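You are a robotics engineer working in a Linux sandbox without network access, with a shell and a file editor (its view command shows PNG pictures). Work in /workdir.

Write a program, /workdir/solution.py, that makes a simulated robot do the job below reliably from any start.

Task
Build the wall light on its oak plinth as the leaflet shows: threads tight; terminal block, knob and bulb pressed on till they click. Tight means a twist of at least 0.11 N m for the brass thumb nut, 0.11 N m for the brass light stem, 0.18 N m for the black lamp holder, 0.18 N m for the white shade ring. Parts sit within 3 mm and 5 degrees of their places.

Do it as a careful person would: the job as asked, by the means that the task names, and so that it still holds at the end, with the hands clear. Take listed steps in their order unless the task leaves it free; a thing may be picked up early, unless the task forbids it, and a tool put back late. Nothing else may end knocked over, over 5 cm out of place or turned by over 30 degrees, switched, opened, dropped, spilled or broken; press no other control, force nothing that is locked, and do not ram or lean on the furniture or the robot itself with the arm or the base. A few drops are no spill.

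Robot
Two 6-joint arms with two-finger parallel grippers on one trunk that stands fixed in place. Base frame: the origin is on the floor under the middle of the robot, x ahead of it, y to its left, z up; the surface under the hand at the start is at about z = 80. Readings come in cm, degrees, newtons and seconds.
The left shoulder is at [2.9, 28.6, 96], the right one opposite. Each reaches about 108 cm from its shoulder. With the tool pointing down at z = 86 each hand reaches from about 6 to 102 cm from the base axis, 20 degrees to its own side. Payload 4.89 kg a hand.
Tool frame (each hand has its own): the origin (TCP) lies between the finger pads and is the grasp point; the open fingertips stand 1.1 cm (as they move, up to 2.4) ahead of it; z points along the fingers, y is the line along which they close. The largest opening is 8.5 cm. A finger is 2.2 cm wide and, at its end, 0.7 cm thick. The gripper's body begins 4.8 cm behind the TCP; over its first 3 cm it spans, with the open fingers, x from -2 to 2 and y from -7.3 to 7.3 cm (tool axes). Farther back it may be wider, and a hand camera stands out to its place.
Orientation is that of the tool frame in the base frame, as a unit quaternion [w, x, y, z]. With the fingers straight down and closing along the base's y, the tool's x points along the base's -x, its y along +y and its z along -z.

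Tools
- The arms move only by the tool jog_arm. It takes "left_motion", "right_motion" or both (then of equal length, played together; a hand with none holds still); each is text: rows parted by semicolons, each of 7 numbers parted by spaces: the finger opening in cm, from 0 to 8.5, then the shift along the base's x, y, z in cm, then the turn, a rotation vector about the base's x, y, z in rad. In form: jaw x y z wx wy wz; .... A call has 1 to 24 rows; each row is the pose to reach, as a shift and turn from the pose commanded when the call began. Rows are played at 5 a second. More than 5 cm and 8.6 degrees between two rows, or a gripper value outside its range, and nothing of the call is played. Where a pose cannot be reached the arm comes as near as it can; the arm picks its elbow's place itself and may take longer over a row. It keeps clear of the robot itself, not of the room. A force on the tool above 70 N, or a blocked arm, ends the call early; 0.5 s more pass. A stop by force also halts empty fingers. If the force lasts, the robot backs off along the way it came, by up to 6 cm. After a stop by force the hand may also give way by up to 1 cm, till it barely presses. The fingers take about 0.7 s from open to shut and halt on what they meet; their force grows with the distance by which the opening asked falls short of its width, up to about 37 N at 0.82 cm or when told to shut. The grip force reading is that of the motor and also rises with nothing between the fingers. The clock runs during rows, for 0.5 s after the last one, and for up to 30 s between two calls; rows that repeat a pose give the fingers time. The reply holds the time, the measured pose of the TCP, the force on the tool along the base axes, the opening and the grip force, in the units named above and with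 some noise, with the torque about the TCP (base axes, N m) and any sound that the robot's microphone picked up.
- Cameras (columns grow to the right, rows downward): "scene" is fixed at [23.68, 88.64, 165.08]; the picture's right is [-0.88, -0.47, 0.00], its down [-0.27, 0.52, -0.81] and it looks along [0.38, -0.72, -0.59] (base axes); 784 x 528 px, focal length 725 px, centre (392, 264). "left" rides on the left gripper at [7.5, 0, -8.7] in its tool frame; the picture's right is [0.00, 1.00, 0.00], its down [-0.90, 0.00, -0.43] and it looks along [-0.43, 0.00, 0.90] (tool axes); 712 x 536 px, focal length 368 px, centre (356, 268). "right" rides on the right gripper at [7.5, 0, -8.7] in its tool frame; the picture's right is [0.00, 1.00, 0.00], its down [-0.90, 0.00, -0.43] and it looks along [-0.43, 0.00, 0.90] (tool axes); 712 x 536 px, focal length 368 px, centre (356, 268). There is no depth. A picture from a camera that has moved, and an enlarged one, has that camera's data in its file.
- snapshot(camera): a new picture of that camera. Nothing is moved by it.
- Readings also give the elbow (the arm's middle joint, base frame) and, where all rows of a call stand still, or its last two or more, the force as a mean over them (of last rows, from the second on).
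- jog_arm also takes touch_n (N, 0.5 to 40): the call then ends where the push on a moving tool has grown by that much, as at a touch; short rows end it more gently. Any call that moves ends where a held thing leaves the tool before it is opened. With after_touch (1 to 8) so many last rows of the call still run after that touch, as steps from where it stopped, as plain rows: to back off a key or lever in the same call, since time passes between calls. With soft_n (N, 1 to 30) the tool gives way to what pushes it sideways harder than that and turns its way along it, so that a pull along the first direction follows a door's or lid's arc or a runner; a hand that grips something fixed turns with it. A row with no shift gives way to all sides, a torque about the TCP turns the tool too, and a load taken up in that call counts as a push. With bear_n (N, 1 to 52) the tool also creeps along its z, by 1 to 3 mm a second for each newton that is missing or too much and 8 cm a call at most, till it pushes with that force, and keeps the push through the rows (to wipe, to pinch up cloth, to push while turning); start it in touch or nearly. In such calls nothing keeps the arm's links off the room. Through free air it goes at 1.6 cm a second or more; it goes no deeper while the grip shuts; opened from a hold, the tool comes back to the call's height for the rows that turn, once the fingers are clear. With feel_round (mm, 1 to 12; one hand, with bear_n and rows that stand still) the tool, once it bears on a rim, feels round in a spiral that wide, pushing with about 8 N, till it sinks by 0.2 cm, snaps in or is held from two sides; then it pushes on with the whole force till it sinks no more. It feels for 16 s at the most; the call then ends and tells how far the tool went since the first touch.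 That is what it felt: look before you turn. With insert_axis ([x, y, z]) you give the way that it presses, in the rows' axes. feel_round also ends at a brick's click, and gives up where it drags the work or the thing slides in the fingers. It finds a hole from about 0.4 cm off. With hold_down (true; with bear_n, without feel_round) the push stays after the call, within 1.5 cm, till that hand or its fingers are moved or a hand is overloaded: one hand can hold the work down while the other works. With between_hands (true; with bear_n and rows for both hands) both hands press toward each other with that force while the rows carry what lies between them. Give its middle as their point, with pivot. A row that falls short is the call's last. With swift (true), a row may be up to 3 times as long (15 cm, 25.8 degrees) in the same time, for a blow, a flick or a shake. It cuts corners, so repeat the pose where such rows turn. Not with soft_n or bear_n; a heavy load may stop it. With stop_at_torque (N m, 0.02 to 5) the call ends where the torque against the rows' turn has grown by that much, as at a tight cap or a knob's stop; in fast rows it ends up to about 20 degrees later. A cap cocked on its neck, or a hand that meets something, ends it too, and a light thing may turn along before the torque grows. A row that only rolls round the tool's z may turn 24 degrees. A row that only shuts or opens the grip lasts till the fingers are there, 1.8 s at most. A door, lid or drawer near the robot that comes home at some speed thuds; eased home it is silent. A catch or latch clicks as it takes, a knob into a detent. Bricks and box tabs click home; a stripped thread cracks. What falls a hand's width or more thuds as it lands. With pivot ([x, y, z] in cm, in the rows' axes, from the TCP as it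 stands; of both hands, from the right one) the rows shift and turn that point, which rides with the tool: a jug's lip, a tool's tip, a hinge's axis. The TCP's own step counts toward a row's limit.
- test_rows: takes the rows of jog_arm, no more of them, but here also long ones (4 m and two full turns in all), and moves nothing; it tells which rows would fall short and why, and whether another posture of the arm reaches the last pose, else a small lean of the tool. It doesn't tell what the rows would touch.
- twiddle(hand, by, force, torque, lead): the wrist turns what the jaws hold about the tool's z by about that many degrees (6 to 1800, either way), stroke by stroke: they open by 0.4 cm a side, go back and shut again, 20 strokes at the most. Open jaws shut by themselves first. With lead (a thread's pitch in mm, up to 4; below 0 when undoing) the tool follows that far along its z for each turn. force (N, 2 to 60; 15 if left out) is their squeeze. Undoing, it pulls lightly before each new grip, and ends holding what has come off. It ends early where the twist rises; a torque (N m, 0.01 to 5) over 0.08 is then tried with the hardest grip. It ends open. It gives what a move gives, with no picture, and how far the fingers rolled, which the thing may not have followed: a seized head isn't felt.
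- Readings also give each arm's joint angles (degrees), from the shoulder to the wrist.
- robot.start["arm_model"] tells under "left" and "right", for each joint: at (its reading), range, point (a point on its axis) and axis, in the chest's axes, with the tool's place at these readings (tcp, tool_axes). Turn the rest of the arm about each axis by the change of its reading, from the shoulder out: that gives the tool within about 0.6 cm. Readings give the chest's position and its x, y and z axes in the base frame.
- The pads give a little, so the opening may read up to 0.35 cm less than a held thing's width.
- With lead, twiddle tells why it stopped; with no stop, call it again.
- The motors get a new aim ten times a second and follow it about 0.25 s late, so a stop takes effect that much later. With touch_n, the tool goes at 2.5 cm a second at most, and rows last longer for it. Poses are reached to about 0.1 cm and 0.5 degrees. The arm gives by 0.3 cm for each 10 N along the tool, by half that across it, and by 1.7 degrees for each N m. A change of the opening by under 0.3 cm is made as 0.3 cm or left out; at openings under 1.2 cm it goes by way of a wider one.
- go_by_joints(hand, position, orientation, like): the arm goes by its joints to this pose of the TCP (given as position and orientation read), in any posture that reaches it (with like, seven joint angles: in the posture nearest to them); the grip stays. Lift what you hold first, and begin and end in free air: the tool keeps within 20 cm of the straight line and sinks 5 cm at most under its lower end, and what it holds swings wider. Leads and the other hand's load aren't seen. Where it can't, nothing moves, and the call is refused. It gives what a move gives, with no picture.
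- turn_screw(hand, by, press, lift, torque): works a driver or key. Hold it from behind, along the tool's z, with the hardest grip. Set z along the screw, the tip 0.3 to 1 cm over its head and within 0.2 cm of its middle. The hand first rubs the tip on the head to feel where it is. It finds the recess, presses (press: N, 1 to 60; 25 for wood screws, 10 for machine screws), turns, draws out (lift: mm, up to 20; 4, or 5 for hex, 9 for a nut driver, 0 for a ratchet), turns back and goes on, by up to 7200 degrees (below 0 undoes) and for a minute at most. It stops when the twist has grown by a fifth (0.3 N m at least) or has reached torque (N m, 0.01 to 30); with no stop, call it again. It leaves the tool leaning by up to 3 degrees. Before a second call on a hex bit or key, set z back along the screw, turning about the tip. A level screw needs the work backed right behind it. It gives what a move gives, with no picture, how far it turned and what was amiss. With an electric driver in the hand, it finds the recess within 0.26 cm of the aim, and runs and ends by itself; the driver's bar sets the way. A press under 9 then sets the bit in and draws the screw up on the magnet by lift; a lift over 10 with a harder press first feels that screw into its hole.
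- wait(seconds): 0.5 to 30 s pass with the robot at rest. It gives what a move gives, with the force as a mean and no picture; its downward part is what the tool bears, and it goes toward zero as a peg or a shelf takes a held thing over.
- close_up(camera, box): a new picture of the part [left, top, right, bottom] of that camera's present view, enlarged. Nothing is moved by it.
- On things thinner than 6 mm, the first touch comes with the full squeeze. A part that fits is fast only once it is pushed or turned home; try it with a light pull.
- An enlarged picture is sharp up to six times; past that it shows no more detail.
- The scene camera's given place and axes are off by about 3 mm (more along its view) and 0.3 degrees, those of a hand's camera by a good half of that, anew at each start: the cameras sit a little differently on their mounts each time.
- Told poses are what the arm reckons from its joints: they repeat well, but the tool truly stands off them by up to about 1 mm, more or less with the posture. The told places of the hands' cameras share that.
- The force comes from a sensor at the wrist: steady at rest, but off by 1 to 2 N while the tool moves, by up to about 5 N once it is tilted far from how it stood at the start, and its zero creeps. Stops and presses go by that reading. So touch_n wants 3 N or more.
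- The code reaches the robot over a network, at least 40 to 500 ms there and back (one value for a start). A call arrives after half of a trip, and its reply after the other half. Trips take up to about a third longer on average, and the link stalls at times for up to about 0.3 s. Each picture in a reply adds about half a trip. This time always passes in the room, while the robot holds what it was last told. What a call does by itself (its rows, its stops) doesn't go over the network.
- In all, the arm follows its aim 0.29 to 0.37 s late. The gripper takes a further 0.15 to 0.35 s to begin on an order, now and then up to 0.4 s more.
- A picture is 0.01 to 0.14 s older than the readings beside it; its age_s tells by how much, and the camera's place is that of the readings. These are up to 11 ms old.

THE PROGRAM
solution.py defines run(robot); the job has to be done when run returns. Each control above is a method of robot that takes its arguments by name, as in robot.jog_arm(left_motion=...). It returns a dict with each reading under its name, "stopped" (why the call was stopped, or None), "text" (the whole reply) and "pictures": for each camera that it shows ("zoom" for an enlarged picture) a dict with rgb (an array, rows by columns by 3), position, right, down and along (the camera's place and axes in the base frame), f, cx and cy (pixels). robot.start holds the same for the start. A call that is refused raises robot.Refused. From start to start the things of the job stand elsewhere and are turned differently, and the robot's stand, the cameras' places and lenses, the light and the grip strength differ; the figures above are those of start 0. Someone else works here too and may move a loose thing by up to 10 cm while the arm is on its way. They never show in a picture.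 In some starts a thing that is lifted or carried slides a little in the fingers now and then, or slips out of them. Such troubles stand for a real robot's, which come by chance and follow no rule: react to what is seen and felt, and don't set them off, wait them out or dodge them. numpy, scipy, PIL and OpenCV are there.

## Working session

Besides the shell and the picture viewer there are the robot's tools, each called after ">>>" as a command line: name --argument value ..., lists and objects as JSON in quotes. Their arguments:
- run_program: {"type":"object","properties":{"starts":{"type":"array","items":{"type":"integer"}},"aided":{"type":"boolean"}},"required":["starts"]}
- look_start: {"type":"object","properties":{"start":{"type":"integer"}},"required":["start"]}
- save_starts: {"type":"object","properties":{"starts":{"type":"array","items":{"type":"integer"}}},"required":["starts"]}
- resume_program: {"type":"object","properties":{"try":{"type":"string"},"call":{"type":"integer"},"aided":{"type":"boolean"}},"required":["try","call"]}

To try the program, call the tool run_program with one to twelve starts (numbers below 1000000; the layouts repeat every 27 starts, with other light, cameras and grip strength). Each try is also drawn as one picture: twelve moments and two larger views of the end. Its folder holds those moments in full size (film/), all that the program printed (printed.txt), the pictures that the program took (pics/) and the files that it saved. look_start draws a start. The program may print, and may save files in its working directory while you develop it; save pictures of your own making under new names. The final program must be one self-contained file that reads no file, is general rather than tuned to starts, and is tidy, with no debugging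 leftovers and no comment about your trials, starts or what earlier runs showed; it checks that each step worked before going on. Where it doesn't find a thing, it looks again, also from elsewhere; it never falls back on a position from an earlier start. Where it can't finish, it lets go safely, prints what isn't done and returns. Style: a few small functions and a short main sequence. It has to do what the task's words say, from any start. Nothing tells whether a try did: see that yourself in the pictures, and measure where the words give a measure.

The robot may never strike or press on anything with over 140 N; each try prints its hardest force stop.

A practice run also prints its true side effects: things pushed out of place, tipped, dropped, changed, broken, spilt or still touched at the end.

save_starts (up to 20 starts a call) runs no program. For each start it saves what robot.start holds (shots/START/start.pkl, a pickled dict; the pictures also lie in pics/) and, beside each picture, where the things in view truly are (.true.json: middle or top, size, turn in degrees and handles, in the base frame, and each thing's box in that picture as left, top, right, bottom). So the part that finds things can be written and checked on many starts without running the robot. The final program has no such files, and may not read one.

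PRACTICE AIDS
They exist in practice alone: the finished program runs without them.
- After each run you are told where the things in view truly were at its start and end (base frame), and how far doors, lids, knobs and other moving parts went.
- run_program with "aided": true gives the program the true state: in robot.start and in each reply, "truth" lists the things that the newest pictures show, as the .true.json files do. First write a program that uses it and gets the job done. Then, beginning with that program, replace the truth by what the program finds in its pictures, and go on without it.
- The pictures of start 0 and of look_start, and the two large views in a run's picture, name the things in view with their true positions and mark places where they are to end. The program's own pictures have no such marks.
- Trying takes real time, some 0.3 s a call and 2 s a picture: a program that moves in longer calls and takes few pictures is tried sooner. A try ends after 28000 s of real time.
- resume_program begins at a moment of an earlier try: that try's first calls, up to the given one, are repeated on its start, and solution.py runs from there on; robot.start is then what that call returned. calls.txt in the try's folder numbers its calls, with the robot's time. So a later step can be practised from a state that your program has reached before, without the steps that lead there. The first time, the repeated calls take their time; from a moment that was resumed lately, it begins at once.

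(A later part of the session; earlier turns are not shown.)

>>> run_program --starts '[191,198,203,209,211,197,189,206]'

```text
start 191: the program ran to its end; ended at 891 s after 574 calls; force stops 0; side effects: none; picture: runs/019_start191/film.png
truly, at the start (base frame, cm): brass cover rose middle [89.6, 21.2, 83.4], turned 84.0 degrees; brass gallery cup middle [78.0, 34.2, 80.6], turned -127.0 degrees; green enamel shade middle [88.8, -21.7, 82.4], turned 100.0 degrees; lever terminal block middle [66.5, 5.2, 81.4], turned 6.0 degrees; brass thumb nut middle [69.9, 9.9, 81.7], turned 97.0 degrees; brass thumb nut middle [66.1, 26.5, 80.8], turned 7.0 degrees; black dimmer knob middle [59.4, -6.6, 80.8], turned 70.0 degrees; brass light stem middle [90.9, 40.3, 80.9], turned -117.0 degrees; black lamp holder middle [70.2, -10.6, 83.1], turned 31.0 degrees; white shade ring middle [67.3, -25.8, 81.5], turned -66.0 degrees; opal globe bulb middle [60.4, -21.2, 81.9], turned -127.0 degrees; oak moulding middle [72.0, -44.0, 84.0], turned -90.0 degrees; oak light plinth middle [81.0, 0.0, 83.9], turned -90.0 degrees; wall light kit board middle [81.0, 0.0, 81.0], turned -90.0 degrees; drill driver chuck middle [88.7, 41.0, 100.7], turned to -0.0 degrees (shut 0.0, open 360.0)
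truly, at the end (base frame, cm): brass cover rose middle [81.2, 2.4, 85.6], turned 90.0 degrees; brass gallery cup middle [78.0, 34.2, 80.6], turned -127.0 degrees; green enamel shade middle [88.8, -21.7, 82.4], turned 100.0 degrees; brass thumb nut middle [81.1, 6.1, 86.5], turned 53.0 degrees; brass thumb nut middle [81.1, -1.1, 86.5], turned -97.0 degrees; black dimmer knob middle [81.0, -6.2, 84.3], turned 99.0 degrees; brass light stem middle [90.9, 40.3, 80.9], turned -117.0 degrees; black lamp holder middle [70.2, -10.6, 83.1], turned 31.0 degrees; white shade ring middle [67.3, -25.8, 81.5], turned -66.0 degrees; opal globe bulb middle [60.4, -21.2, 81.9], turned -127.0 degrees
truly, parts that move: drill driver chuck turns from 0 (shut) to 360 (open) degrees: -0 at the start, -0 to -0 on the way, -0 at the end; drill driver trigger slides from 0 (shut) to 8 (open) mm: -0 at the start, -0 to -0 on the way, -0 at the end; drill driver direction switch slides from 0 (shut) to 8 (open) mm: 0 at the start, 0 to 0 on the way, 0 at the end; arbor press lever turns from 0 (shut) to 100 (open) degrees: -0 at the start, -0 to -0 on the way, -0 at the end; glue gun switch turns from -8 (shut) to 8 (open) degrees: -8 at the start, -8 to -8 on the way, -8 at the end; arbor press ram slides from 0 (shut) to 40 (open) mm: -0 at the start, -0 to -0 on the way, -0 at the end; smoke detector test button slides from 0 (shut) to 4 (open) mm: -0 at the start, -0 to -0 on the way, -0 at the end; fluted dowel slides from 0 (shut) to 25 (open) mm: 0 at the start, 0 to 0 on the way, 0 at the end
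rose: it slipped out of the fingers
rose: it does not sit right
rose: it does not sit right
stem: the arm has no way there
stem: the arm has no way there
stem: the arm has no way there
stem: there is no room to grip it
stem: the arm has no way there
stem: the arm has no way there
stem: the arm has no way there
stem: the arm has no way there
stem: the arm has no way there
stem: the arm has no way there
stem: the arm has no way there
stem: the arm has no way there
Not done: stem, cup, holder, shade, ring, bulb

start 198: the program ran to its end; ended at 951 s after 535 calls; force stops 0; side effects: none; picture: runs/019_start198/film.png
truly, at the start (base frame, cm): brass cover rose middle [89.0, 28.2, 83.4], turned -8.0 degrees; brass gallery cup middle [70.9, 28.4, 81.2], turned 179.0 degrees; green enamel shade middle [90.5, -11.5, 82.4], turned -90.0 degrees; lever terminal block middle [74.1, 17.2, 81.6], turned 51.0 degrees; brass thumb nut middle [80.4, 33.8, 81.7], turned 123.0 degrees; brass thumb nut middle [64.4, 36.1, 80.8], turned -72.0 degrees; black dimmer knob middle [74.3, 3.9, 81.7], turned -139.0 degrees; brass light stem middle [85.3, 43.4, 81.2], turned 88.0 degrees; black lamp holder middle [68.5, 0.2, 82.2], turned -65.0 degrees; white shade ring middle [71.3, -23.8, 80.6], turned 178.0 degrees; opal globe bulb middle [65.4, -13.6, 81.9], turned 93.0 degrees; oak moulding middle [77.0, -34.0, 84.0], turned -90.0 degrees; green block battery middle [84.0, -28.0, 80.8], turned -90.0 degrees
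truly, at the end (base frame, cm): brass cover rose middle [86.2, 12.3, 85.6], turned -90.0 degrees; brass gallery cup middle [86.2, 12.3, 93.3], turned 157.0 degrees; green enamel shade middle [86.2, 12.3, 96.8], turned -90.0 degrees; lever terminal block middle [86.1, 12.5, 84.0], turned 90.0 degrees; brass thumb nut middle [86.2, 16.1, 86.5], turned 40.0 degrees; brass thumb nut middle [86.1, 8.9, 86.5], turned -154.0 degrees; black dimmer knob middle [86.1, 3.8, 84.3], turned 161.0 degrees; brass light stem middle [86.2, 12.3, 90.5], turned 117.0 degrees; black lamp holder middle [86.2, 12.3, 95.0], turned -88.0 degrees; white shade ring middle [86.2, 12.3, 96.1], turned -162.0 degrees; opal globe bulb middle [86.2, 12.3, 99.3], turned -151.0 degrees
truly, parts that move: drill driver chuck turns from 0 (shut) to 360 (open) degrees: -0 at the start, -0 to -0 on the way, -0 at the end; drill driver trigger slides from 0 (shut) to 8 (open) mm: -0 at the start, -0 to -0 on the way, -0 at the end; drill driver direction switch slides from 0 (shut) to 8 (open) mm: 0 at the start, 0 to 0 on the way, 0 at the end; drill driver battery release button slides from 0 (shut) to 4 (open) mm: -0 at the start, -0 to -0 on the way, -0 at the end; glue gun switch turns from -8 (shut) to 8 (open) degrees: -8 at the start, -8 to -8 on the way, -8 at the end; glue gun trigger slides from 0 (shut) to 12 (open) mm: -0 at the start, -0 to -0 on the way, -0 at the end; arbor press lever turns from 0 (shut) to 100 (open) degrees: -0 at the start, -0 to -0 on the way, -0 at the end; arbor press ram slides from 0 (shut) to 40 (open) mm: -0 at the start, -0 to -0 on the way, -0 at the end
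The wall light is built.

start 203: the program ran to its end; ended at 1692 s after 836 calls; force stops 0; side effects: none; picture: runs/019_start203/film.png
truly, at the start (base frame, cm): brass cover rose middle [91.5, 13.5, 83.4], turned -90.0 degrees; brass gallery cup middle [75.4, 15.2, 81.5], turned -153.0 degrees; green enamel shade middle [90.5, -26.5, 82.4], turned -90.0 degrees; lever terminal block middle [77.9, 7.9, 81.6], turned -117.0 degrees; brass thumb nut middle [93.5, 22.8, 81.7], turned -7.0 degrees; brass thumb nut middle [76.9, 25.3, 81.7], turned -15.0 degrees; black dimmer knob middle [70.6, -7.3, 81.3], turned -143.0 degrees; brass light stem middle [87.8, 27.0, 81.5], turned 27.0 degrees; black lamp holder middle [68.4, -1.4, 81.9], turned -85.0 degrees; white shade ring middle [68.5, -39.8, 80.6], turned 0.0 degrees; opal globe bulb middle [76.5, -25.2, 84.1], turned -90.0 degrees; oak moulding middle [77.0, -49.0, 84.0], turned -90.0 degrees; green block battery middle [84.0, -43.0, 80.8], turned -90.0 degrees; smoke detector test button middle [89.8, -48.0, 83.4], slid to -0.0 (shut 0.0, open 0.4); grey block battery middle [94.0, -48.0, 83.9], turned -90.0 degrees; smoke detector middle [92.0, -48.0, 81.5], turned -90.0 degrees
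truly, at the end (base frame, cm): brass cover rose middle [86.2, -2.7, 85.6], turned -90.0 degrees; brass gallery cup middle [86.2, -2.7, 93.3], turned -170.0 degrees; green enamel shade middle [86.2, -2.7, 96.8], turned -35.0 degrees; lever terminal block middle [86.1, -2.6, 84.0], turned -90.0 degrees; brass thumb nut middle [86.1, 1.0, 86.5], turned -90.0 degrees; brass thumb nut middle [86.1, -6.2, 86.5], turned -28.0 degrees; black dimmer knob middle [86.1, -11.3, 84.3], turned 171.0 degrees; brass light stem middle [86.2, -2.7, 90.5], turned 89.0 degrees; black lamp holder middle [86.2, -2.7, 95.0], turned -87.0 degrees; white shade ring middle [86.2, -2.7, 96.1], turned 15.0 degrees; opal globe bulb middle [86.2, -2.7, 99.3], turned -78.0 degrees
truly, parts that move: smoke detector test button slides from 0 (shut) to 4 (open) mm: -0 at the start, -0 to -0 on the way, -0 at the end; drill driver chuck turns from 0 (shut) to 360 (open) degrees: -0 at the start, -0 to -0 on the way, -0 at the end; drill driver direction switch slides from 0 (shut) to 8 (open) mm: 0 at the start, 0 to 0 on the way, 0 at the end; drill driver trigger slides from 0 (shut) to 8 (open) mm: -0 at the start, -0 to -0 on the way, -0 at the end; drill driver battery release button slides from 0 (shut) to 4 (open) mm: -0 at the start, -0 to -0 on the way, -0 at the end; arbor press lever turns from 0 (shut) to 100 (open) degrees: -0 at the start, -0 to -0 on the way, -0 at the end; arbor press ram slides from 0 (shut) to 40 (open) mm: -0 at the start, -0 to -0 on the way, -0 at the end; glue gun switch turns from -8 (shut) to 8 (open) degrees: -8 at the start, -8 to -8 on the way, -8 at the end
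rose: the fingers did not find it
The wall light is built.

start 209: the program ran to its end; ended at 526 s after 408 calls; force stops 0; side effects: wl stem is still touched; picture: runs/019_start209/film.png
truly, at the start (base frame, cm): brass cover rose middle [86.5, 13.5, 83.4], turned -90.0 degrees; brass gallery cup middle [76.7, 18.9, 81.5], turned 161.0 degrees; green enamel shade middle [85.5, -26.5, 82.4], turned -90.0 degrees; lever terminal block middle [66.0, 1.0, 81.2], turned 178.0 degrees; brass thumb nut middle [84.8, 22.3, 81.7], turned 129.0 degrees; brass thumb nut middle [72.5, 27.6, 80.8], turned 179.0 degrees; black dimmer knob middle [62.8, -15.5, 80.8], turned -129.0 degrees; brass light stem middle [69.0, 16.9, 81.8], turned 84.0 degrees; black lamp holder middle [68.8, -4.8, 83.1], turned 111.0 degrees; white shade ring middle [54.0, -32.0, 80.6], turned -15.0 degrees; opal globe bulb middle [71.5, -25.2, 84.1], turned -90.0 degrees; drill driver chuck middle [88.7, 36.0, 100.7], turned to -0.0 degrees (shut 0.0, open 360.0); oak moulding middle [72.0, -49.0, 84.0], turned -90.0 degrees; green block battery middle [79.0, -43.0, 80.8], turned -90.0 degrees
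truly, at the end (base frame, cm): brass cover rose middle [81.1, -2.7, 85.6], turned -90.0 degrees; brass gallery cup middle [76.7, 18.9, 81.5], turned 161.0 degrees; green enamel shade middle [85.5, -26.5, 82.4], turned -90.0 degrees; lever terminal block middle [81.0, -2.6, 84.0], turned 90.0 degrees; brass thumb nut middle [81.0, 1.0, 86.5], turned 45.0 degrees; brass thumb nut middle [81.1, -6.2, 86.5], turned -109.0 degrees; black dimmer knob middle [81.1, -11.3, 84.3], turned -69.0 degrees; brass light stem middle [69.6, 17.1, 85.7], turned 87.0 degrees; black lamp holder middle [68.8, -4.8, 83.1], turned 111.0 degrees; white shade ring middle [54.0, -32.0, 80.6], turned -15.0 degrees; opal globe bulb middle [71.5, -25.2, 84.1], turned -90.0 degrees; oak light plinth middle [81.1, -5.1, 83.9], turned -90.0 degrees; wall light kit board middle [81.0, -5.0, 81.0], turned -90.0 degrees; drill driver chuck middle [88.7, 36.0, 100.7], turned to -0.0 degrees (shut 0.0, open 360.0); drill driver battery release button middle [95.6, 36.0, 83.8], slid to -0.0 (shut 0.0, open 0.4); drill driver trigger middle [98.2, 36.0, 95.9], slid to -0.0 (shut 0.0, open 0.8)
truly, parts that move: drill driver chuck turns from 0 (shut) to 360 (open) degrees: -0 at the start, -0 to -0 on the way, -0 at the end; drill driver trigger slides from 0 (shut) to 8 (open) mm: -0 at the start, -0 to -0 on the way, -0 at the end; drill driver direction switch slides from 0 (shut) to 8 (open) mm: 0 at the start, 0 to 0 on the way, 0 at the end; arbor press lever turns from 0 (shut) to 100 (open) degrees: -0 at the start, -0 to -0 on the way, -0 at the end; arbor press ram slides from 0 (shut) to 40 (open) mm: -0 at the start, -0 to -0 on the way, -0 at the end; smoke detector test button slides from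 0 (shut) to 4 (open) mm: -0 at the start, -0 to -0 on the way, -0 at the end; glue gun switch turns from -8 (shut) to 8 (open) degrees: -8 at the start, -8 to -8 on the way, -8 at the end; drill driver battery release button slides from 0 (shut) to 4 (open) mm: -0 at the start, -0 to -0 on the way, -0 at the end
stem: the arm has no way there
stem: the arm has no way there
stem: the arm has no way there
stem: the arm has no way there
stem: the arm has no way there
stem: the arm has no way there
stem: the arm has no way there
stem: the arm has no way there
stem: the arm has no way there
stem: the arm has no way there
stem: the arm has no way there
stem: the arm has no way there
Not done: stem, cup, holder, shade, ring, bulb

start 211: the program ran to its end; ended at 1181 s after 718 calls; force stops 0; side effects: none; picture: runs/019_start211/film.png
truly, at the start (base frame, cm): brass cover rose middle [91.6, 27.2, 83.4], turned -14.0 degrees; brass gallery cup middle [82.6, 38.1, 81.1], turned -101.0 degrees; green enamel shade middle [90.5, -16.5, 82.4], turned -90.0 degrees; lever terminal block middle [81.2, 26.2, 81.6], turned 142.0 degrees; brass thumb nut middle [74.4, 14.3, 81.7], turned -25.0 degrees; brass thumb nut middle [69.7, 32.6, 80.8], turned 54.0 degrees; black dimmer knob middle [62.5, -7.0, 80.8], turned 39.0 degrees; brass light stem middle [81.0, 18.1, 81.8], turned -142.0 degrees; black lamp holder middle [68.1, 4.8, 81.9], turned 96.0 degrees; white shade ring middle [71.2, -21.3, 81.2], turned 165.0 degrees; opal globe bulb middle [76.5, -15.2, 84.1], turned -90.0 degrees; oak moulding middle [77.0, -39.0, 84.0], turned -90.0 degrees
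truly, at the end (base frame, cm): brass cover rose middle [86.1, 7.4, 85.6], turned -90.0 degrees; green enamel shade middle [86.2, 7.4, 96.8], turned -42.0 degrees; brass thumb nut middle [86.0, 11.1, 86.5], turned -77.0 degrees; brass thumb nut middle [86.0, 3.9, 86.5], turned -26.0 degrees; black dimmer knob middle [85.9, -1.2, 84.3], turned 68.0 degrees; brass light stem middle [86.1, 7.4, 90.5], turned 118.0 degrees; black lamp holder middle [86.1, 7.4, 95.0], turned 103.0 degrees; white shade ring middle [86.1, 7.4, 96.1], turned 179.0 degrees; opal globe bulb middle [86.1, 7.4, 99.3], turned -75.0 degrees
truly, parts that move: drill driver chuck turns from 0 (shut) to 360 (open) degrees: -0 at the start, -0 to -0 on the way, -0 at the end; drill driver trigger slides from 0 (shut) to 8 (open) mm: -0 at the start, -0 to -0 on the way, -0 at the end; drill driver direction switch slides from 0 (shut) to 8 (open) mm: 0 at the start, 0 to 0 on the way, 0 at the end; arbor press ram slides from 0 (shut) to 40 (open) mm: -0 at the start, -0 to -0 on the way, -0 at the end; smoke detector test button slides from 0 (shut) to 4 (open) mm: -0 at the start, -0 to -0 on the way, -0 at the end; glue gun switch turns from -8 (shut) to 8 (open) degrees: -8 at the start, -8 to -8 on the way, -8 at the end; arbor press lever turns from 0 (shut) to 100 (open) degrees: -0 at the start, -0 to -0 on the way, -0 at the end; drill driver battery release button slides from 0 (shut) to 4 (open) mm: -0 at the start, -0 to -0 on the way, -0 at the end
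stem: it slipped out of the fingers
shade: it slipped out of the fingers
The wall light is built.

start 197: the program ran to its end; ended at 1169 s after 643 calls; force stops 0; side effects: none; picture: runs/019_start197/film.png
truly, at the start (base frame, cm): brass cover rose middle [91.8, 9.8, 83.4], turned 127.0 degrees; brass gallery cup middle [79.6, 22.6, 81.2], turned -179.0 degrees; green enamel shade middle [90.5, -31.5, 82.4], turned -90.0 degrees; lever terminal block middle [73.2, -2.5, 81.6], turned 172.0 degrees; brass thumb nut middle [84.2, 20.7, 81.7], turned -159.0 degrees; brass thumb nut middle [66.2, 15.4, 80.8], turned 148.0 degrees; black dimmer knob middle [68.1, -20.7, 80.8], turned 102.0 degrees; brass light stem middle [79.1, 2.5, 81.8], turned -173.0 degrees; black lamp holder middle [76.5, -24.0, 83.1], turned -90.0 degrees; white shade ring middle [71.6, -40.6, 81.2], turned -108.0 degrees; opal globe bulb middle [69.5, -32.2, 82.1], turned 26.0 degrees; oak moulding middle [77.0, -54.0, 84.0], turned -90.0 degrees; green block battery middle [84.0, -48.0, 80.8], turned -90.0 degrees; drill driver chuck middle [93.7, 31.0, 100.7], turned to -0.0 degrees (shut 0.0, open 360.0)
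truly, at the end (base frame, cm): brass cover rose middle [86.0, -7.6, 85.6], turned 90.0 degrees; brass gallery cup middle [86.0, -7.6, 93.3], turned 127.0 degrees; green enamel shade middle [86.0, -7.5, 96.8], turned -48.0 degrees; brass thumb nut middle [85.9, -3.9, 86.5], turned -168.0 degrees; brass thumb nut middle [85.9, -11.1, 86.5], turned 155.0 degrees; black dimmer knob middle [85.9, -16.2, 84.3], turned 163.0 degrees; brass light stem middle [86.0, -7.6, 90.5], turned -119.0 degrees; black lamp holder middle [86.0, -7.6, 95.0], turned -96.0 degrees; white shade ring middle [86.0, -7.6, 96.1], turned -40.0 degrees; opal globe bulb middle [86.0, -7.6, 99.3], turned 134.0 degrees
truly, parts that move: drill driver chuck turns from 0 (shut) to 360 (open) degrees: -0 at the start, -0 to -0 on the way, -0 at the end; drill driver trigger slides from 0 (shut) to 8 (open) mm: -0 at the start, -0 to -0 on the way, -0 at the end; drill driver battery release button slides from 0 (shut) to 4 (open) mm: -0 at the start, -0 to -0 on the way, -0 at the end; drill driver direction switch slides from 0 (shut) to 8 (open) mm: 0 at the start, 0 to 0 on the way, 0 at the end; arbor press ram slides from 0 (shut) to 40 (open) mm: -0 at the start, -0 to -0 on the way, -0 at the end; arbor press lever turns from 0 (shut) to 100 (open) degrees: -0 at the start, -0 to -0 on the way, -0 at the end; smoke detector test button slides from 0 (shut) to 4 (open) mm: -0 at the start, -0 to -0 on the way, -0 at the end; glue gun switch turns from -8 (shut) to 8 (open) degrees: -8 at the start, -8 to -8 on the way, -8 at the end
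stem: it slipped out of the fingers
The wall light is built.

start 189: the program ran to its end; ended at 153 s after 202 calls; force stops 0; side effects: none; picture: runs/019_start189/film.png
truly, at the start (base frame, cm): brass cover rose middle [89.1, 5.8, 83.4], turned -90.0 degrees; brass gallery cup middle [76.5, 5.0, 81.5], turned -90.0 degrees; green enamel shade middle [87.9, -33.5, 82.4], turned 2.0 degrees; lever terminal block middle [70.2, 7.7, 81.6], turned 101.0 degrees; brass thumb nut middle [87.8, 16.7, 81.7], turned 114.0 degrees; brass thumb nut middle [64.7, 21.3, 80.8], turned -21.0 degrees; black dimmer knob middle [67.4, -11.6, 81.7], turned -90.0 degrees; brass light stem middle [83.2, 23.5, 80.9], turned 99.0 degrees; black lamp holder middle [54.2, -14.0, 82.2], turned -99.0 degrees; white shade ring middle [73.1, -44.0, 80.6], turned 178.0 degrees; opal globe bulb middle [57.3, -29.2, 81.9], turned 32.0 degrees; drill driver chuck middle [88.7, 31.0, 100.7], turned to -0.0 degrees (shut 0.0, open 360.0); oak moulding middle [72.0, -54.0, 84.0], turned -90.0 degrees; green block battery middle [79.0, -48.0, 80.8], turned -90.0 degrees
truly, at the end (base frame, cm): brass cover rose middle [48.3, 3.0, 82.5], turned -99.0 degrees; brass gallery cup middle [76.5, 5.0, 81.5], turned -90.0 degrees; green enamel shade middle [87.9, -33.5, 82.4], turned 2.0 degrees; lever terminal block middle [81.0, -7.5, 84.0], turned 90.0 degrees; brass thumb nut middle [87.8, 16.7, 81.7], turned 113.0 degrees; brass thumb nut middle [64.7, 21.3, 80.8], turned -21.0 degrees; black dimmer knob middle [67.4, -11.6, 81.7], turned -90.0 degrees; brass light stem middle [83.2, 23.5, 80.9], turned 99.0 degrees; black lamp holder middle [54.2, -14.0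, 82.2], turned -99.0 degrees; white shade ring middle [73.1, -44.0, 80.6], turned 178.0 degrees; opal globe bulb middle [57.3, -29.2, 81.9], turned 32.0 degrees
truly, parts that move: drill driver chuck turns from 0 (shut) to 360 (open) degrees: -0 at the start, -0 to -0 on the way, -0 at the end; drill driver trigger slides from 0 (shut) to 8 (open) mm: -0 at the start, -0 to -0 on the way, -0 at the end; drill driver battery release button slides from 0 (shut) to 4 (open) mm: -0 at the start, -0 to -0 on the way, -0 at the end; laser level switch turns from -8 (shut) to 8 (open) degrees: -8 at the start, -8 to -8 on the way, -8 at the end; drill driver direction switch slides from 0 (shut) to 8 (open) mm: 0 at the start, 0 to 0 on the way, 0 at the end; arbor press lever turns from 0 (shut) to 100 (open) degrees: -0 at the start, -0 to -0 on the way, -0 at the end; arbor press ram slides from 0 (shut) to 40 (open) mm: -0 at the start, -0 to -0 on the way, -0 at the end; smoke detector test button slides from 0 (shut) to 4 (open) mm: -0 at the start, -0 to -0 on the way, -0 at the end
rose: the fingers did not find it
rose: the arm has no way there
rose: the arm has no way there
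rose: the arm has no way there
rose: the arm has no way there
rose: the arm has no way there
rose: the arm has no way there
rose: the arm has no way there
rose: the arm has no way there
rose: the arm has no way there
rose: the arm has no way there
rose: the arm has no way there
Not done: rose, nut1, nut2, knob, stem, cup, holder, shade, ring, bulb

start 206: the program ran to its end; ended at 563 s after 392 calls; force stops 0; side effects: wl stem is still touched; picture: runs/019_start206/film.png
truly, at the start (base frame, cm): brass cover rose middle [94.1, 27.9, 83.4], turned -87.0 degrees; brass gallery cup middle [71.3, 11.4, 81.3], turned 82.0 degrees; green enamel shade middle [90.5, -16.5, 82.4], turned -90.0 degrees; lever terminal block middle [76.7, 22.4, 81.6], turned -70.0 degrees; brass thumb nut middle [85.8, 33.7, 81.7], turned -55.0 degrees; brass thumb nut middle [68.2, 32.9, 80.8], turned -75.0 degrees; black dimmer knob middle [66.3, -3.7, 80.8], turned 148.0 degrees; brass light stem middle [76.3, 12.7, 81.8], turned 52.0 degrees; black lamp holder middle [74.9, 0.8, 83.1], turned -36.0 degrees; white shade ring middle [71.8, -25.2, 81.2], turned 60.0 degrees; opal globe bulb middle [67.9, -13.8, 81.9], turned -139.0 degrees; drill driver chuck middle [93.7, 46.0, 100.7], turned to -0.0 degrees (shut 0.0, open 360.0); oak moulding middle [77.0, -39.0, 84.0], turned -90.0 degrees; green block battery middle [84.0, -33.0, 80.8], turned -90.0 degrees; blue crew t-shirt middle [89.0, 61.3, 84.5], its own corners (two of the hem, then the upper outer ends) [[78.2, 60.5, 80.8], [90.0, 61.9, 80.1], [78.7, 54.8, 80.1], [81.7, 67.2, 80.1]], the middle of its top edge [101.7, 58.1, 80.3], 11% lying open; drill driver middle [104.5, 46.0, 94.4],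 turned 90.0 degrees
truly, at the end (base frame, cm): brass cover rose middle [86.1, 7.3, 85.6], turned -91.0 degrees; brass gallery cup middle [71.2, 11.4, 81.3], turned 82.0 degrees; green enamel shade middle [90.5, -16.5, 82.4], turned -90.0 degrees; lever terminal block middle [86.1, 7.4, 84.0], turned -90.0 degrees; brass thumb nut middle [86.1, 11.0, 86.5], turned -139.0 degrees; brass thumb nut middle [86.1, 3.8, 86.5], turned -158.0 degrees; black dimmer knob middle [86.1, -1.3, 84.3], turned 178.0 degrees; brass light stem middle [76.1, 13.3, 85.2], turned -33.0 degrees; black lamp holder middle [74.9, 0.8, 83.1], turned -36.0 degrees; white shade ring middle [71.8, -25.2, 81.2], turned 60.0 degrees; opal globe bulb middle [67.9, -13.8, 81.9], turned -139.0 degrees; oak light plinth middle [86.1, 4.9, 83.9], turned -90.0 degrees; wall light kit board middle [86.0, 5.0, 81.0], turned -90.0 degrees; wall light leaflet middle [113.1, 6.2, 93.3], turned -92.0 degrees; drill driver chuck middle [93.7, 46.0, 100.7], turned to -0.0 degrees (shut 0.0, open 360.0); drill driver battery release button middle [100.6, 46.0, 83.8], slid to -0.0 (shut 0.0, open 0.4)
truly, parts that move: drill driver chuck turns from 0 (shut) to 360 (open) degrees: -0 at the start, -0 to -0 on the way, -0 at the end; drill driver direction switch slides from 0 (shut) to 8 (open) mm: 0 at the start, 0 to 0 on the way, 0 at the end; drill driver battery release button slides from 0 (shut) to 4 (open) mm: -0 at the start, -0 to -0 on the way, -0 at the end; glue gun switch turns from -8 (shut) to 8 (open) degrees: -8 at the start, -8 to -8 on the way, -8 at the end; glue gun trigger slides from 0 (shut) to 12 (open) mm: -0 at the start, -0 to -0 on the way, -0 at the end; arbor press ram slides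 from 0 (shut) to 40 (open) mm: -0 at the start, -0 to -0 on the way, -0 at the end; arbor press lever turns from 0 (shut) to 100 (open) degrees: -0 at the start, -0 to -0 on the way, -0 at the end; smoke detector test button slides from 0 (shut) to 4 (open) mm: -0 at the start, -0 to -0 on the way, -0 at the end
stem: the arm has no way there
stem: the arm has no way there
stem: the arm has no way there
stem: the arm has no way there
stem: the arm has no way there
stem: the arm has no way there
stem: the arm has no way there
stem: the arm has no way there
stem: the arm has no way there
stem: the arm has no way there
stem: the arm has no way there
stem: the arm has no way there
Not done: stem, cup, holder, shade, ring, bulb
```

```bash
cd /workdir; python3 dev/lg.py 019 | sed -E 's/(TEST#[0-9]+ )+/TEST.. /g' | cut -c1-420
```

```text
189 (layout 0) 
   block #2 t0: id0.60 L0 a0.60[0.02,-0.,0.05] h0.27[0.01,-0.,] PT0.13 v0.67/0.12 
   rose #80 t98: id0.57 L-10* id0.56 R0 #112 pick the fingers did not find it! TEST.. #122 find_again the arm has no way there! TEST.. #130 find_again the arm has no way there! TEST.. #138 find_again the arm has no way there! TEST.. #146 find_again the arm has no way there! TEST.. #154 find_again the arm has no way there! TEST.. #162 find_again the arm has no way there! TEST.. #170 find_again the arm has no way there
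   end #202 t146 r299
191 (layout 2) 
   block #2 t0: id0.69 L0 a0.62[-0.02,0.05,-0.01] h0.31[0.01,-0.04] PT0.20 v0.68/0.11 
   rose #81 t130: id0.57 L0 [#94 left the tool left the tool] #94 aim_at_place it slipped out of the fingers! id0.56 L0 a0.50[-0.12,-0.05,-0.02] h1.45[0.03,-0.,] v0.20/0.05 id0.57 #131 verify it does not sit right! id0.59 id0.56 L0 a0.64[0.08,0.14,-0.02] h1.46[-0.04,-0.1,] v0.17/0.28 id0.59 #166 verify it does not sit right! id0.59 id0.59 L0 a0.67[0.03,0.02,-0.03] h-0.03[-0.06,-0.05] v0.59/-0.01 
   nut1 #195 t302: id0.79 L0 a0.49[0.01,-0.03,-0.07] h0.44[-0.,,-0.01] TT0.07 v0.79/-0. 
   nut2 #278 t470: id0.79 L-20* id0.82 L0 a0.50[0.11,-0.04,-0.01] h0.41[0.07,0.11] TF0.04 TT0.02 v0.79/-0.03 
   knob #408 t716: id0.61 R0 a0.71[0.05,0.09,0.06] h0.12[-0.01,0.01] PT-0.01 v0.69/0.03 
   stem #434 t761: id0.63 L90* TEST.. #450 pick the arm has no way there! id0.63 L-90* TEST.. #472 pick the arm has no way there! id0.63 L90* TEST.. #494 pick the arm has no way there! id0.60 #508 best_grasp there is no room to grip it! TEST.. #516 find_again the arm has no way there! TEST.. #524 find_again the arm has no way there! TEST.. #532 find_again the arm has no way there! TEST.. #540 find_again the arm has n
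   end #574 t891 r1619
197 (layout 8) 
   block #2 t0: id0.68 R0 a0.54[-0.02,0.17,0.07] h0.21[0.01,0.03] PT0.10 v0.66/0.12 
   rose #78 t104: id0.58 L-10* id0.53 R0 a0.63[-0.04,0.01,0.01] h0.04[-0.05,-0.07] v0.56/0.05 
   nut1 #123 t177: id0.81 L0* id0.78 R0 a0.44[0.,-0.06,0.01] h0.48[0.03,0.02] TF0.15 TT0.04 v0.81/0.02 
   nut2 #227 t369: id0.79 R0 a0.47[0.11,-0.1,0.06] h0.49[0.07,0.04] TT0.05 v0.77/0.1 
   knob #304 t520: id0.63 R0 a0.74[-0.06,0.18,0.04] h0.09[0.02,-0.04] PT-0.05 v0.71/-0.02 
   stem #328 t556: id0.60 R80* id0.57 R0 [#357 left the tool left the tool] #357 pick it slipped out of the fingers! id0.58 R0 a0.51[0.09,-0.09,0.,] h0.48[-0.01,-0.02] TT0.11 v0.57/-0.05 
   cup #419 t723: id0.68 L0* id0.72 R0 a0.50[-0.11,-0.06,0.08] h-0.03[0.04,-0.08] v0.70/0.01 
   holder #464 t796: id0.60 R0 a0.55[0.02,-0.01,0.06] h0.40[-0.01,-0.,] TT0.05 v0.66/-0.02 
   shade #521 t908: id0.70 R0 a0.44[-0.,-0.01,-0.02] h-0.19[-0.03,-0.01] v0.47/-0.12 
   ring #544 t943: id0.57 R-10 a0.54[0.04,0.02,-0.01] h0.70[0.02,0.05] TT0.17 v0.60/0.1 
   bulb #615 t1118: id0.76 R-25 a0.58[-0.03,-0.,-0.03] h0.23[0.04,-0.02] PT0.03 v0.58/0.07 
   end #643 t1168 r2210
198 (layout 9) 
   block #2 t0: id0.63 L0 a0.68[0.06,-0.06,0.01] h0.20[0.03,-0.01] PT0.10 v0.67/0.11 
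   rose #80 t108: id0.58 L0 a0.70[0.03,-0.03,-0.08] h0.00[-0.02,-0.04] v0.62/0.02 
   nut1 #104 t144: id0.83 L0 a0.48[0.03,-0.04,0.02] h0.46[0.04,0.18] TT0.05 v0.83/0. 
   nut2 #169 t277: id0.83 L0 a0.55[0.13,-0.14,-0.04] h0.48[0.11,0.11] TT0.06 v0.82/0.06 
   knob #239 t416: id0.68 L0 a0.76[-0.06,0.15,0.03] h0.20[0.03,-0.01] PT-0.05 v0.76/-0.04 
   stem #263 t452: id0.63 L80* id0.61 L0 a0.61[0.14,-0.14,-0.04] h0.53[-0.01,0.04] TT0.10 v0.70/0.14 
   cup #332 t583: id0.79 L0 a0.59[-0.03,-0.02,0.05] h0.01[-0.04,-0.,] v0.75/-0.02 
   holder #355 t617: id0.67 L0 a0.58[-0.,-0.02,0.07] h0.40[-0.01,-0.01] TT0.16 v0.68/-0.01 
   shade #409 t720: id0.74 L0 a0.57[0.01,-0.,-0.02] h-0.12[-0.05,-0.05] v0.65/0.02 
   ring #436 t766: id0.59 R0* id0.61 L0 a0.62[-0.03,0.03,-0.01] h0.65[0.04,0.05] TT0.18 v0.57/0.08 
   bulb #506 t899: id0.71 R-25 a0.64[0.04,0.04,-0.01] h0.11[0.01,0.,] PT-0.00 v0.61/0.04 
   end #535 t951 r1743
203 (layout 14) 
   block #2 t0: id0.61 R0 a0.70[-0.05,-0.11,0.02] h0.23[-0.03,-0.,] PT0.09 v0.68/0.14 
   rose #79 t122: id0.51 L0* #93 pick the fingers did not find it! id0.49 L0* id0.67 R0 a0.65[0.09,-0.03,0.02] h0.04[-0.02,-0.01] v0.61/0.01 
   nut1 #142 t222: id0.81 L-10 a0.47[0.01,0.02,0.18] h0.58[-0.02,0.,] TT0.01 v0.79/0.21 
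   nut2 #273 t530: id0.81 L0* id0.81 R0 a0.52[0.11,-0.16,0.01] h0.51[0.08,0.11] TT0.06 v0.82/0.05 
   knob #372 t719: id0.85 R0 a0.77[-0.13,0.17,0.03] h0.08[0.03,0.01] PT-0.09 v0.78/-0.02 
   stem #396 t756: id0.54 L80* id0.56 L-10 a0.46[0.21,-0.15,0.17] h0.57[0.03,0.04] TT0.08 v0.65/0.26 
   cup #508 t1010: id0.72 L-10 a0.52[-0.02,0.02,0.11] h0.17[-0.04,0.04] v0.70/0.17 
   holder #531 t1042: id0.72 R30* id0.69 R-10 a0.49[-0.11,-0.03,0.01] h0.40[0.04,-0.04] TF0.09 TF0.10 TT0.11 v0.65/0.01 
   shade #685 t1373: id0.79 R0 a0.58[0.02,-0.03,-0.,] h-0.13[0.03,0.04] v0.62/0.02 
   ring #708 t1409: id0.63 R-10 a0.63[-0.01,0.03,0.01] h0.65[0.03,0.01] TF0.20 TF0.17 TT0.24 v0.63/0.09 
   bulb #810 t1648: id0.86 R-10 a0.61[-0.01,0.03,-0.01] h0.13[-0.01,-0.05] PT0.02 v0.78/0.03 
   end #836 t1692 r3282
206 (layout 17) 
   block #2 t0: id0.61 L0 a0.62[-0.04,0.02,-0.05] h0.17[0.,,-0.05] PT0.03 v0.69/0.02 
   rose #80 t120: id0.59 L0 a0.70[-0.03,-0.03,-0.1,] h0.58[0.03,-0.04] v0.57/-0.1 
   nut1 #103 t156: id0.82 L0 a0.51[-0.01,0.03,-0.08] h0.40[0.05,0.01] TT0.05 v0.85/-0.11 
   nut2 #174 t302: id0.82 L0 a0.49[0.08,-0.11,-0.09] h0.36[0.01,-0.01] TT0.04 v0.83/-0.08 
   knob #249 t456: id0.65 R0 a0.77[-0.,0.02,0.05] h0.10[0.03,0.01] PT-0.01 v0.75/0.01 
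   stem #275 t499: id0.67 L80* TEST.. #296 set_down the arm has no way there! TEST.. #304 set_down the arm has no way there! TEST.. #312 set_down the arm has no way there! TEST.. #320 set_down the arm has no way there! TEST.. #328 set_down the arm has no way there! TEST.. #336 set_down the arm has no way there! TEST.. #344 set_down the arm has no way there! TEST.. #352 set_down the arm has no way there! TEST.. #360 s
   end #392 t525 r1097
209 (layout 20) 
   block #2 t0: id0.68 L0 a0.70[0.03,-0.05,-0.04] h0.22[-0.02,-0.02] PT0.11 v0.68/0.05 
   rose #80 t105: id0.61 L0 a0.71[-0.,-0.05,-0.07] h-0.04[0.02,-0.01] v0.57/-0.07 
   nut1 #103 t137: id0.85 L0 a0.51[0.01,-0.,-0.03] h0.43[0.06,-0.04] TT0.04 v0.85/-0.04 
   nut2 #172 t271: id0.79 L70* id0.84 L0 a0.57[0.1,-0.1,-0.06] h0.44[0.06,0.03] TT0.05 v0.85/-0.01 
   knob #261 t441: id0.65 R0 a0.76[-0.04,0.11,-0.03] h0.03[0.03,-0.06] PT-0.11 v0.72/-0.08 
   stem #288 t479: id0.74 R80* TEST.. #312 set_down the arm has no way there! TEST.. #320 set_down the arm has no way there! TEST.. #328 set_down the arm has no way there! TEST.. #336 set_down the arm has no way there! TEST.. #344 set_down the arm has no way there! TEST.. #352 set_down the arm has no way there! TEST.. #360 set_down the arm has no way there! TEST.. #368 set_down the arm has no way there! TEST.. #376 s
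   end #408 t509 r1092
211 (layout 22) 
   block #2 t0: id0.63 L0 a0.70[0.03,0.,0.,] h0.19[-0.02,-0.03] PT0.08 v0.69/0.1 
   rose #80 t103: id0.62 L0 a0.56[0.02,-0.01,0.01] h-0.00[0.,,-0.01] v0.63/0.02 
   nut1 #103 t137: id0.82 L0 a0.53[-0.03,0.01,0.03] h0.49[-0.02,0.,] TT0.06 v0.83/-0.02 
   nut2 #176 t271: id0.81 L0 a0.55[0.08,-0.07,-0.02] h0.47[0.06,0.04] TF0.02 TT0.02 v0.82/0.02 
   knob #264 t428: id0.60 R0 a0.70[-0.15,0.09,-0.,] h0.22[-0.,,-0.02] PT-0.09 v0.70/-0.1 
   stem #290 t464: id0.62 L80* id0.61 L0 [#321 left the tool left the tool] #321 pick it slipped out of the fingers! id0.62 L0 a0.62[0.19,-0.11,-0.02] h0.46[-0.03,-0.01] TT0.14 v0.68/0.12 
   cup #380 t620: id0.69 L0 a0.63[-0.05,-0.04,0.07] h-0.03[0.03,-0.,] v0.78/-0.01 
   holder #403 t650: id0.72 L30* id0.68 L0 a0.55[0.03,0.,0.04] h0.39[0.01,0.03] TT0.13 v0.68/-0.02 
   shade #474 t775: id0.66 R0 [#487 left the tool left the tool] #487 pick it slipped out of the fingers! id0.66 R0 a0.48[-0.02,0.01,-0.07] h0.23[0.04,-0.04] v0.54/-0.04 
   ring #521 t836: id0.72 L-10 a0.62[-0.04,0.03,-0.01] h0.64[0.01,0.04] TF0.11 TF0.14 TF0.15 TF0.15 TT0.23 v0.59/0.04 
   bulb #688 t1130: id0.90 L-10 a0.57[0.01,-0.02,-0.03] h0.12[-0.04,0.01] PT-0.01 v0.78/0.03 
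   end #718 t1180 r2324
```

```bash
cd /workdir; for s in 191 209 189 206 198 203 211 197; do echo == $s; grep TEST runs/019_start$s/log.txt | head -3 | cut -c1-300; done
```

```text
== 191
#443 t775 r0 TEST left hand would fall short: row 15, 16, 17, 18, 19, 20 (row 15: joint 6 at its end (1 is at the shoulder); short by 0.1 cm and 125.0 degrees; another posture of the arm reaches the last pose)
#444 t775 r0 TEST left hand would fall short: row 16, 17, 18, 19, 20, 21, 22 (row 16: joint 6 at its end (1 is at the shoulder); short by 0.1 cm and 125.0 degrees; another posture of the arm reaches the last pose)
#445 t775 r0 TEST left hand would fall short: row 12, 13, 14 (row 12: joint 6 at its end (1 is at the shoulder); short by 0.3 cm and 129.0 degrees; another posture of the arm reaches the last pose)
== 209
#305 t509 r0 TEST right hand would fall short: row 5, 6, 7, 8, 9, 10, 11, 12, 13, 14, 15 (row 5: joint 3 at its end (1 is at the shoulder); short by 0.9 cm and 7.0 degrees; another posture of the arm reaches the last p
#306 t509 r0 TEST right hand would fall short: row 6, 7, 8, 9, 10, 11, 12, 13, 14, 15, 16 (row 6: joint 3 at its end (1 is at the shoulder); short by 1.1 cm and 8.0 degrees; another posture of the arm reaches the last 
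#307 t509 r0 TEST right hand would fall short: row 3, 4, 5, 6, 7, 8, 9, 10, 11, 12 (row 3: joint 3 at its end (1 is at the shoulder); short by 0.5 cm and 4.0 degrees; another posture of the arm reaches the last pose)
== 189
#115 t146 r0 TEST left hand would fall short: row 13 (row 13: joint 6 at its end (1 is at the shoulder); short by 0.1 cm and 26.0 degrees; another posture of the arm reaches the last pose)
#116 t146 r0 TEST left hand would fall short: row 12, 13, 14 (row 12: joint 6 at its end (1 is at the shoulder); short by 0.2 cm and 26.0 degrees; another posture of the arm reaches the last pose)
#117 t146 r0 TEST left hand would fall short: row 14, 15, 16 (row 14: joint 6 at its end (1 is at the shoulder); short by 0.3 cm and 26.0 degrees; another posture of the arm reaches the last pose)
== 206
#289 t525 r0 TEST left hand would fall short: row 13, 14, 15 (row 13: joint 6 at its end (1 is at the shoulder); short by 0.3 cm and 99.0 degrees; another posture of the arm reaches the last pose)
#290 t525 r0 TEST left hand would fall short: row 14, 15, 16 (row 14: joint 6 at its end (1 is at the shoulder); short by 0.1 cm and 99.0 degrees; another posture of the arm reaches the last pose)
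#291 t525 r0 TEST left hand would fall short: row 14, 15, 16, 17 (row 14: joint 6 at its end (1 is at the shoulder); short by 0.3 cm and 99.0 degrees; another posture of the arm reaches the last pose)
== 198
== 203
== 211
== 197
```

```bash
cd /workdir; python3 dev/lg.py 019 189 92 116 | cut -c1-250; echo; python3 dev/lg.py 019 209 296 312 | cut -c1-250; grep -h "TEST\|short" runs/018_start176/log.txt runs/018_start176/printed.txt | cut -c1-300 | head
```

```text
  #93 t115 l n11 [0.00 -30.52 -3.80 -3.40 -0.00 0.00 -0.18]  -> p[57.73, 2.54, 87.35] tilt9.9 j6 -15 gap2.36 g27 F[-0.7, 0.4, -0.9] M[-0.02, -0.09, 0.01]  
#94 t115 r212 fit 11 check_hold rose score 0.48 len 66.8 p[58.05  2.28 81.99] tilt 0.6 dir -55 yaw 79.7 moved [ 0.01  0.01 -0.  ] 0.5 deg
#94 t115 r212 fit 12 check_hold rose score 0.49 len 66.7 p[58.05  2.28 81.99] tilt 0.6 dir -56 yaw 79.7 moved [ 0.01  0.01 -0.01] 0.6 deg
  #95 t117 l n5 [0.00 -0.03 0.03 -1.20 -0.01 -0.00 0.00] {touch_n: 4} -> p[57.74, 2.52, 86.13] tilt10.4 j6 -16 gap2.36 g27 F[-1.5, 0.2, -0.5] M[0.04, -0.21, 0.03]  
  #96 t119 l n11 [0.00 0.00 0.00 -1.60 -0.00 -0.00 -0.00] {touch_n: 3} -> p[57.71, 2.56, 85.34] tilt10.5 j6 -15 gap2.36 g27 F[-0.4, -0.5, 0.5] M[0.06, -0.2, 0.02] stopped in row 8 (left hand): the force on the tool changed by as much as was asked; th
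#96 t119 r217 > let_go left
  #97 t120 l n1 [3.40 0.00 0.00 0.00 0.00 0.00 0.00]  -> p[57.71, 2.56, 85.34] tilt10.5 j6 -15 gap3.40 g0 F[-1.2, 0.1, 0.2] M[0.01, -0.17, 0.03]  
  #98 t122 l n5 [3.40 -0.48 0.42 3.48 0.00 0.00 0.00]  -> p[57.27, 2.98, 88.79] tilt10.5 j6 -16 gap3.40 g0 F[-1.3, 0.5, 0.3] M[-0.05, -0.19, 0.01]  
#98 t122 r220 > examine right rose
  #100 t126 l n15 [8.50 -19.23 47.02 25.18 0.07 0.17 0.70]  -> p[37.97, 50.02, 114.0] tilt0.2 j6 -38 gap8.52 g0 F[-0.1, 0.0, -0.1] M[0.01, -0.02, 0.0]  
  #102 t130 r n16 [8.50 21.57 50.01 -21.97 0.00 0.00 0.52]  -> p[59.55, 0.04, 92.0] tilt0.1 j6 -3 gap8.52 g0 F[-0.2, -0.5, -0.1] M[0.09, -0.03, -0.01]  
  #105 t132 r n4 [8.50 -2.70 4.68 0.00 0.00 0.00 0.00]  -> p[56.88, 4.67, 92.04] tilt0.1 j6 1 gap8.52 g0 F[-1.4, -0.9, 0.3] M[0.15, -0.2, -0.02]  
#106 t132 r235 identify 13 rose score 0.56 len 195.0 p[58.08  2.21 80.  ] tilt 0.3 dir 98 yaw 79.1 mid [58.08  2.22 82.5 ]
#106 t132 r235 fit 14 settle rose score 0.56 len 195.0 p[58.08  2.22 80.  ] tilt 0.0 dir 0 yaw 79.0 moved [ 0.   -0.01 -0.  ] 0.1 deg
#106 t132 r235 seen p[58.08  2.22 80.  ] tilt 0.0 dir 0 yaw 79.0
#106 t132 r235 > pick rose
#106 t132 r235 > best_grasp rose
#106 t132 r235 grasp right incline 0 width 2.4 shallow False open 4.0 direct True
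  #108 t134 r n3 [4.00 1.21 -2.47 -3.13 0.00 0.00 0.07]  -> p[58.09, 2.2, 88.92] tilt0.1 j6 -5 gap4.04 g0 F[-0.3, -0.2, 0.0] M[0.04, -0.04, 0.01]  
  #109 t137 r n9 [4.00 0.00 0.00 -3.70 0.00 0.00 0.00] {touch_n: 6} -> p[58.1, 2.23, 85.24] tilt0.1 j6 -5 gap4.04 g0 F[-0.6, -0.8, -0.6] M[0.12, -0.08, 0.0]  
  #110 t138 r n1 [0.00 0.00 0.00 0.00 0.00 0.00 0.00]  -> p[58.1, 2.23, 85.24] tilt0.1 j6 -5 gap0.00 g19 F[-0.6, -0.8, -0.5] M[0.12, -0.08, -0.01]  
  #111 t140 r n1 [4.00 0.00 0.00 0.00 0.00 0.00 0.00]  -> p[58.1, 2.23, 85.24] tilt0.1 j6 -5 gap4.00 g0 F[-0.8, -1.1, -0.6] M[0.15, -0.1, 0.01]  
  #112 t142 r n4 [4.00 0.00 0.00 3.70 0.00 0.00 0.00]  -> p[58.07, 2.2, 88.85] tilt0.1 j6 -5 gap4.00 g0 F[-0.4, -0.8, -0.2] M[0.14, -0.06, -0.01]  
#112 t142 r245 ! pick the fingers did not find it
#112 t142 r245 > free_hands
#112 t142 r245 > find_again rose
  #114 t146 r n16 [8.50 -20.08 -52.22 25.10 0.00 0.00 -0.59]  -> p[37.94, -49.96, 114.0] tilt0.4 j6 -38 gap8.52 g0 F[0.1, -0.3, -0.8] M[0.05, 0.02, -0.01]  
#115 t146 r0 TEST left hand would fall short: row 13 (row 13: joint 6 at its end (1 is at the shoulder); short by 0.1 cm and 26.0 degrees; another posture of the arm reaches the last pose)
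#116 t146 r0 TEST left hand would fall short: row 12, 13, 14 (row 12: joint 6 at its end (1 is at the shoulder); short by 0.2 cm and 26.0 degrees; another posture of the arm reaches the last pose)

#296 t490 r1000 identify 35 stem score 0.74 len 47.7 p[65.65 17.21 81.7 ] tilt 89.4 dir -3 yaw -3.1 mid [68.98 17.06 81.74]
#296 t490 r1000 seen p[65.65 17.21 81.7 ] tilt 89.4 dir -3 yaw 177.4
#296 t490 r1000 > pick stem
#296 t490 r1000 > best_grasp stem
#296 t490 r1002 grasp right incline 80 width 1.8 shallow False open 3.4000000000000004 direct False
  #298 t497 l n14 [8.50 -32.19 30.48 25.29 0.00 0.00 0.00]  -> p[38.0, 49.96, 114.03] tilt0.4 j6 -38 gap8.52 g0 F[0.5, -0.6, -0.4] M[0.1, 0.06, 0.0]  
  #300 t503 r n24 [3.40 31.59 67.03 -27.15 0.25 -0.01 3.09]  -> p[69.64, 17.04, 86.79] tilt9.3 j6 -145 gap3.40 g0 F[0.1, 0.2, 0.2] M[0.03, 0.02, 0.0]  
  #301 t504 r n1 [3.40 0.00 0.00 0.00 0.00 0.00 0.00]  -> p[69.67, 17.01, 86.8] tilt9.3 j6 -145 gap3.40 g0 F[0.3, 0.1, 0.3] M[0.05, 0.05, 0.01]  
  #302 t506 r n8 [3.40 -0.50 0.02 -3.04 0.00 0.00 0.00] {touch_n: 6} -> p[69.09, 17.07, 83.77] tilt9.3 j6 -145 gap3.40 g0 F[-0.5, 1.1, 0.4] M[-0.13, -0.06, 0.06]  
  #303 t507 r n1 [0.00 0.00 0.00 0.00 0.00 0.00 0.00]  -> p[69.09, 17.08, 83.78] tilt9.2 j6 -145 gap1.72 g39 F[-0.5, 1.0, 0.4] M[-0.08, -0.07, 0.05]  
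  #304 t509 r n5 [0.00 0.50 -0.02 4.04 0.00 0.00 0.00]  -> p[69.62, 17.08, 87.77] tilt9.3 j6 -145 gap1.72 g39 F[0.2, 0.8, -0.7] M[-0.07, 0.05, 0.02]  
#304 t509 r1023 > set_down right
#305 t509 r0 TEST right hand would fall short: row 5, 6, 7, 8, 9, 10, 11, 12, 13, 14, 15 (row 5: joint 3 at its end (1 is at the shoulder); short by 0.9 cm and 7.0 degrees; another posture of the arm reaches the last p
#306 t509 r0 TEST right hand would fall short: row 6, 7, 8, 9, 10, 11, 12, 13, 14, 15, 16 (row 6: joint 3 at its end (1 is at the shoulder); short by 1.1 cm and 8.0 degrees; another posture of the arm reaches the last
#307 t509 r0 TEST right hand would fall short: row 3, 4, 5, 6, 7, 8, 9, 10, 11, 12 (row 3: joint 3 at its end (1 is at the shoulder); short by 0.5 cm and 4.0 degrees; another posture of the arm reaches the last pose)
#308 t509 r0 TEST right hand would fall short: row 3, 4, 5, 6, 7, 8, 9, 10, 11, 12 (row 3: joint 3 at its end (1 is at the shoulder); short by 0.4 cm and 3.0 degrees; another posture of the arm reaches the last pose)
#309 t509 r0 TEST right hand would fall short: row 3, 4, 5, 6, 7, 8, 9 (row 3: joint 3 at its end (1 is at the shoulder); short by 0.5 cm and 4.0 degrees; another posture of the arm reaches the last pose)
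#310 t509 r0 TEST right hand would fall short: row 4, 5, 6, 7, 8, 9, 10 (row 4: joint 3 at its end (1 is at the shoulder); short by 1.7 cm and 12.0 degrees; another posture of the arm reaches the last pose)
#311 t509 r0 TEST right hand would fall short: row 5, 6, 7, 8, 9, 10 (row 5: joint 3 at its end (1 is at the shoulder); short by 2.5 cm and 16.0 degrees; another posture of the arm reaches the last pose)
#312 t509 r0 TEST right hand would fall short: row 6, 7, 8, 9, 10, 11 (row 6: joint 3 at its end (1 is at the shoulder); short by 1.1 cm and 8.0 degrees; another posture of the arm reaches the last pose)
#312 t509 r1029 ! set_down the arm has no way there
#312 t509 r1029 > free_hands
#312 t509 r1029 > set_down right
#4 t10 r11 roll -150 fold right hand would fall short: row 13, 14, 15, 16, 17, 18 (row 13: the arm would meet the robot's body; short by 1.7 cm and 4.0 degrees; another posture of the arm reaches the last pose)
#7 t12 r14 roll -120 fold right hand would fall short: row 12, 13, 14, 15, 16, 17, 18 (row 12: the arm would meet the robot's body; short by 0.7 cm and 2.0 degrees; another posture of the arm reaches the last pose)
#10 t14 r16 roll -90 fold right hand would fall short: row 14, 15, 16, 17, 18 (row 14: the arm would meet the robot's body; short by 2.4 cm and 6.0 degrees; no clear posture reaches the last pose from here; it does with the tool turned by [-11.0, 0.0, 11.0] degrees about the base axes)
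#13 t16 r20 roll -60 fold right hand would fall short: row 16, 17, 18 (row 16: the arm would meet the robot's body; short by 0.4 cm and 1.0 degrees; another posture of the arm reaches the last pose)
#16 t18 r22 roll -30 fold right hand would fall short: row 17, 18 (row 17: joint 5 at its end (1 is at the shoulder); short by 2.1 cm and 5.0 degrees; another posture of the arm reaches the last pose)
#19 t20 r24 roll 0 fold right hand would fall short: row 17, 18 (row 17: joint 5 at its end (1 is at the shoulder); short by 2.1 cm and 5.0 degrees; another posture of the arm reaches the last pose)
#22 t22 r27 roll 30 fold right hand would fall short: row 13, 14, 15, 16, 17, 18 (row 13: the arm would meet the robot's body; short by 1.8 cm and 4.0 degrees; another posture of the arm reaches the last pose)
#25 t24 r30 roll 60 fold right hand would fall short: row 12, 13, 14, 15, 16, 17, 18 (row 12: the arm would meet the robot's body; short by 0.7 cm and 2.0 degrees; another posture of the arm reaches the last pose)
#28 t26 r31 roll 90 fold right hand would fall short: row 14, 15, 16, 17, 18 (row 14: the arm would meet the robot's body; short by 2.2 cm and 5.0 degrees; another posture of the arm reaches the last pose)
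#31 t28 r34 roll 120 fold right hand would fall short: row 16, 17, 18 (row 16: the arm would meet the robot's body; short by 0.4 cm and 1.0 degrees; another posture of the arm reaches the last pose)
```

```bash
cd /workdir; grep -n "^ *11[3-6]\b" runs/019_start189/calls.txt | cut -c1-1200 | head; head -3 runs/019_start189/calls.txt | cut -c1-300
```

```text
113:113 141.8 s test_rows
114:114 145.7 s jog_arm
115:115 145.9 s test_rows
116:116 146.0 s test_rows
1 0.1 s close_up
2 0.3 s close_up
3 0.5 s test_rows
```

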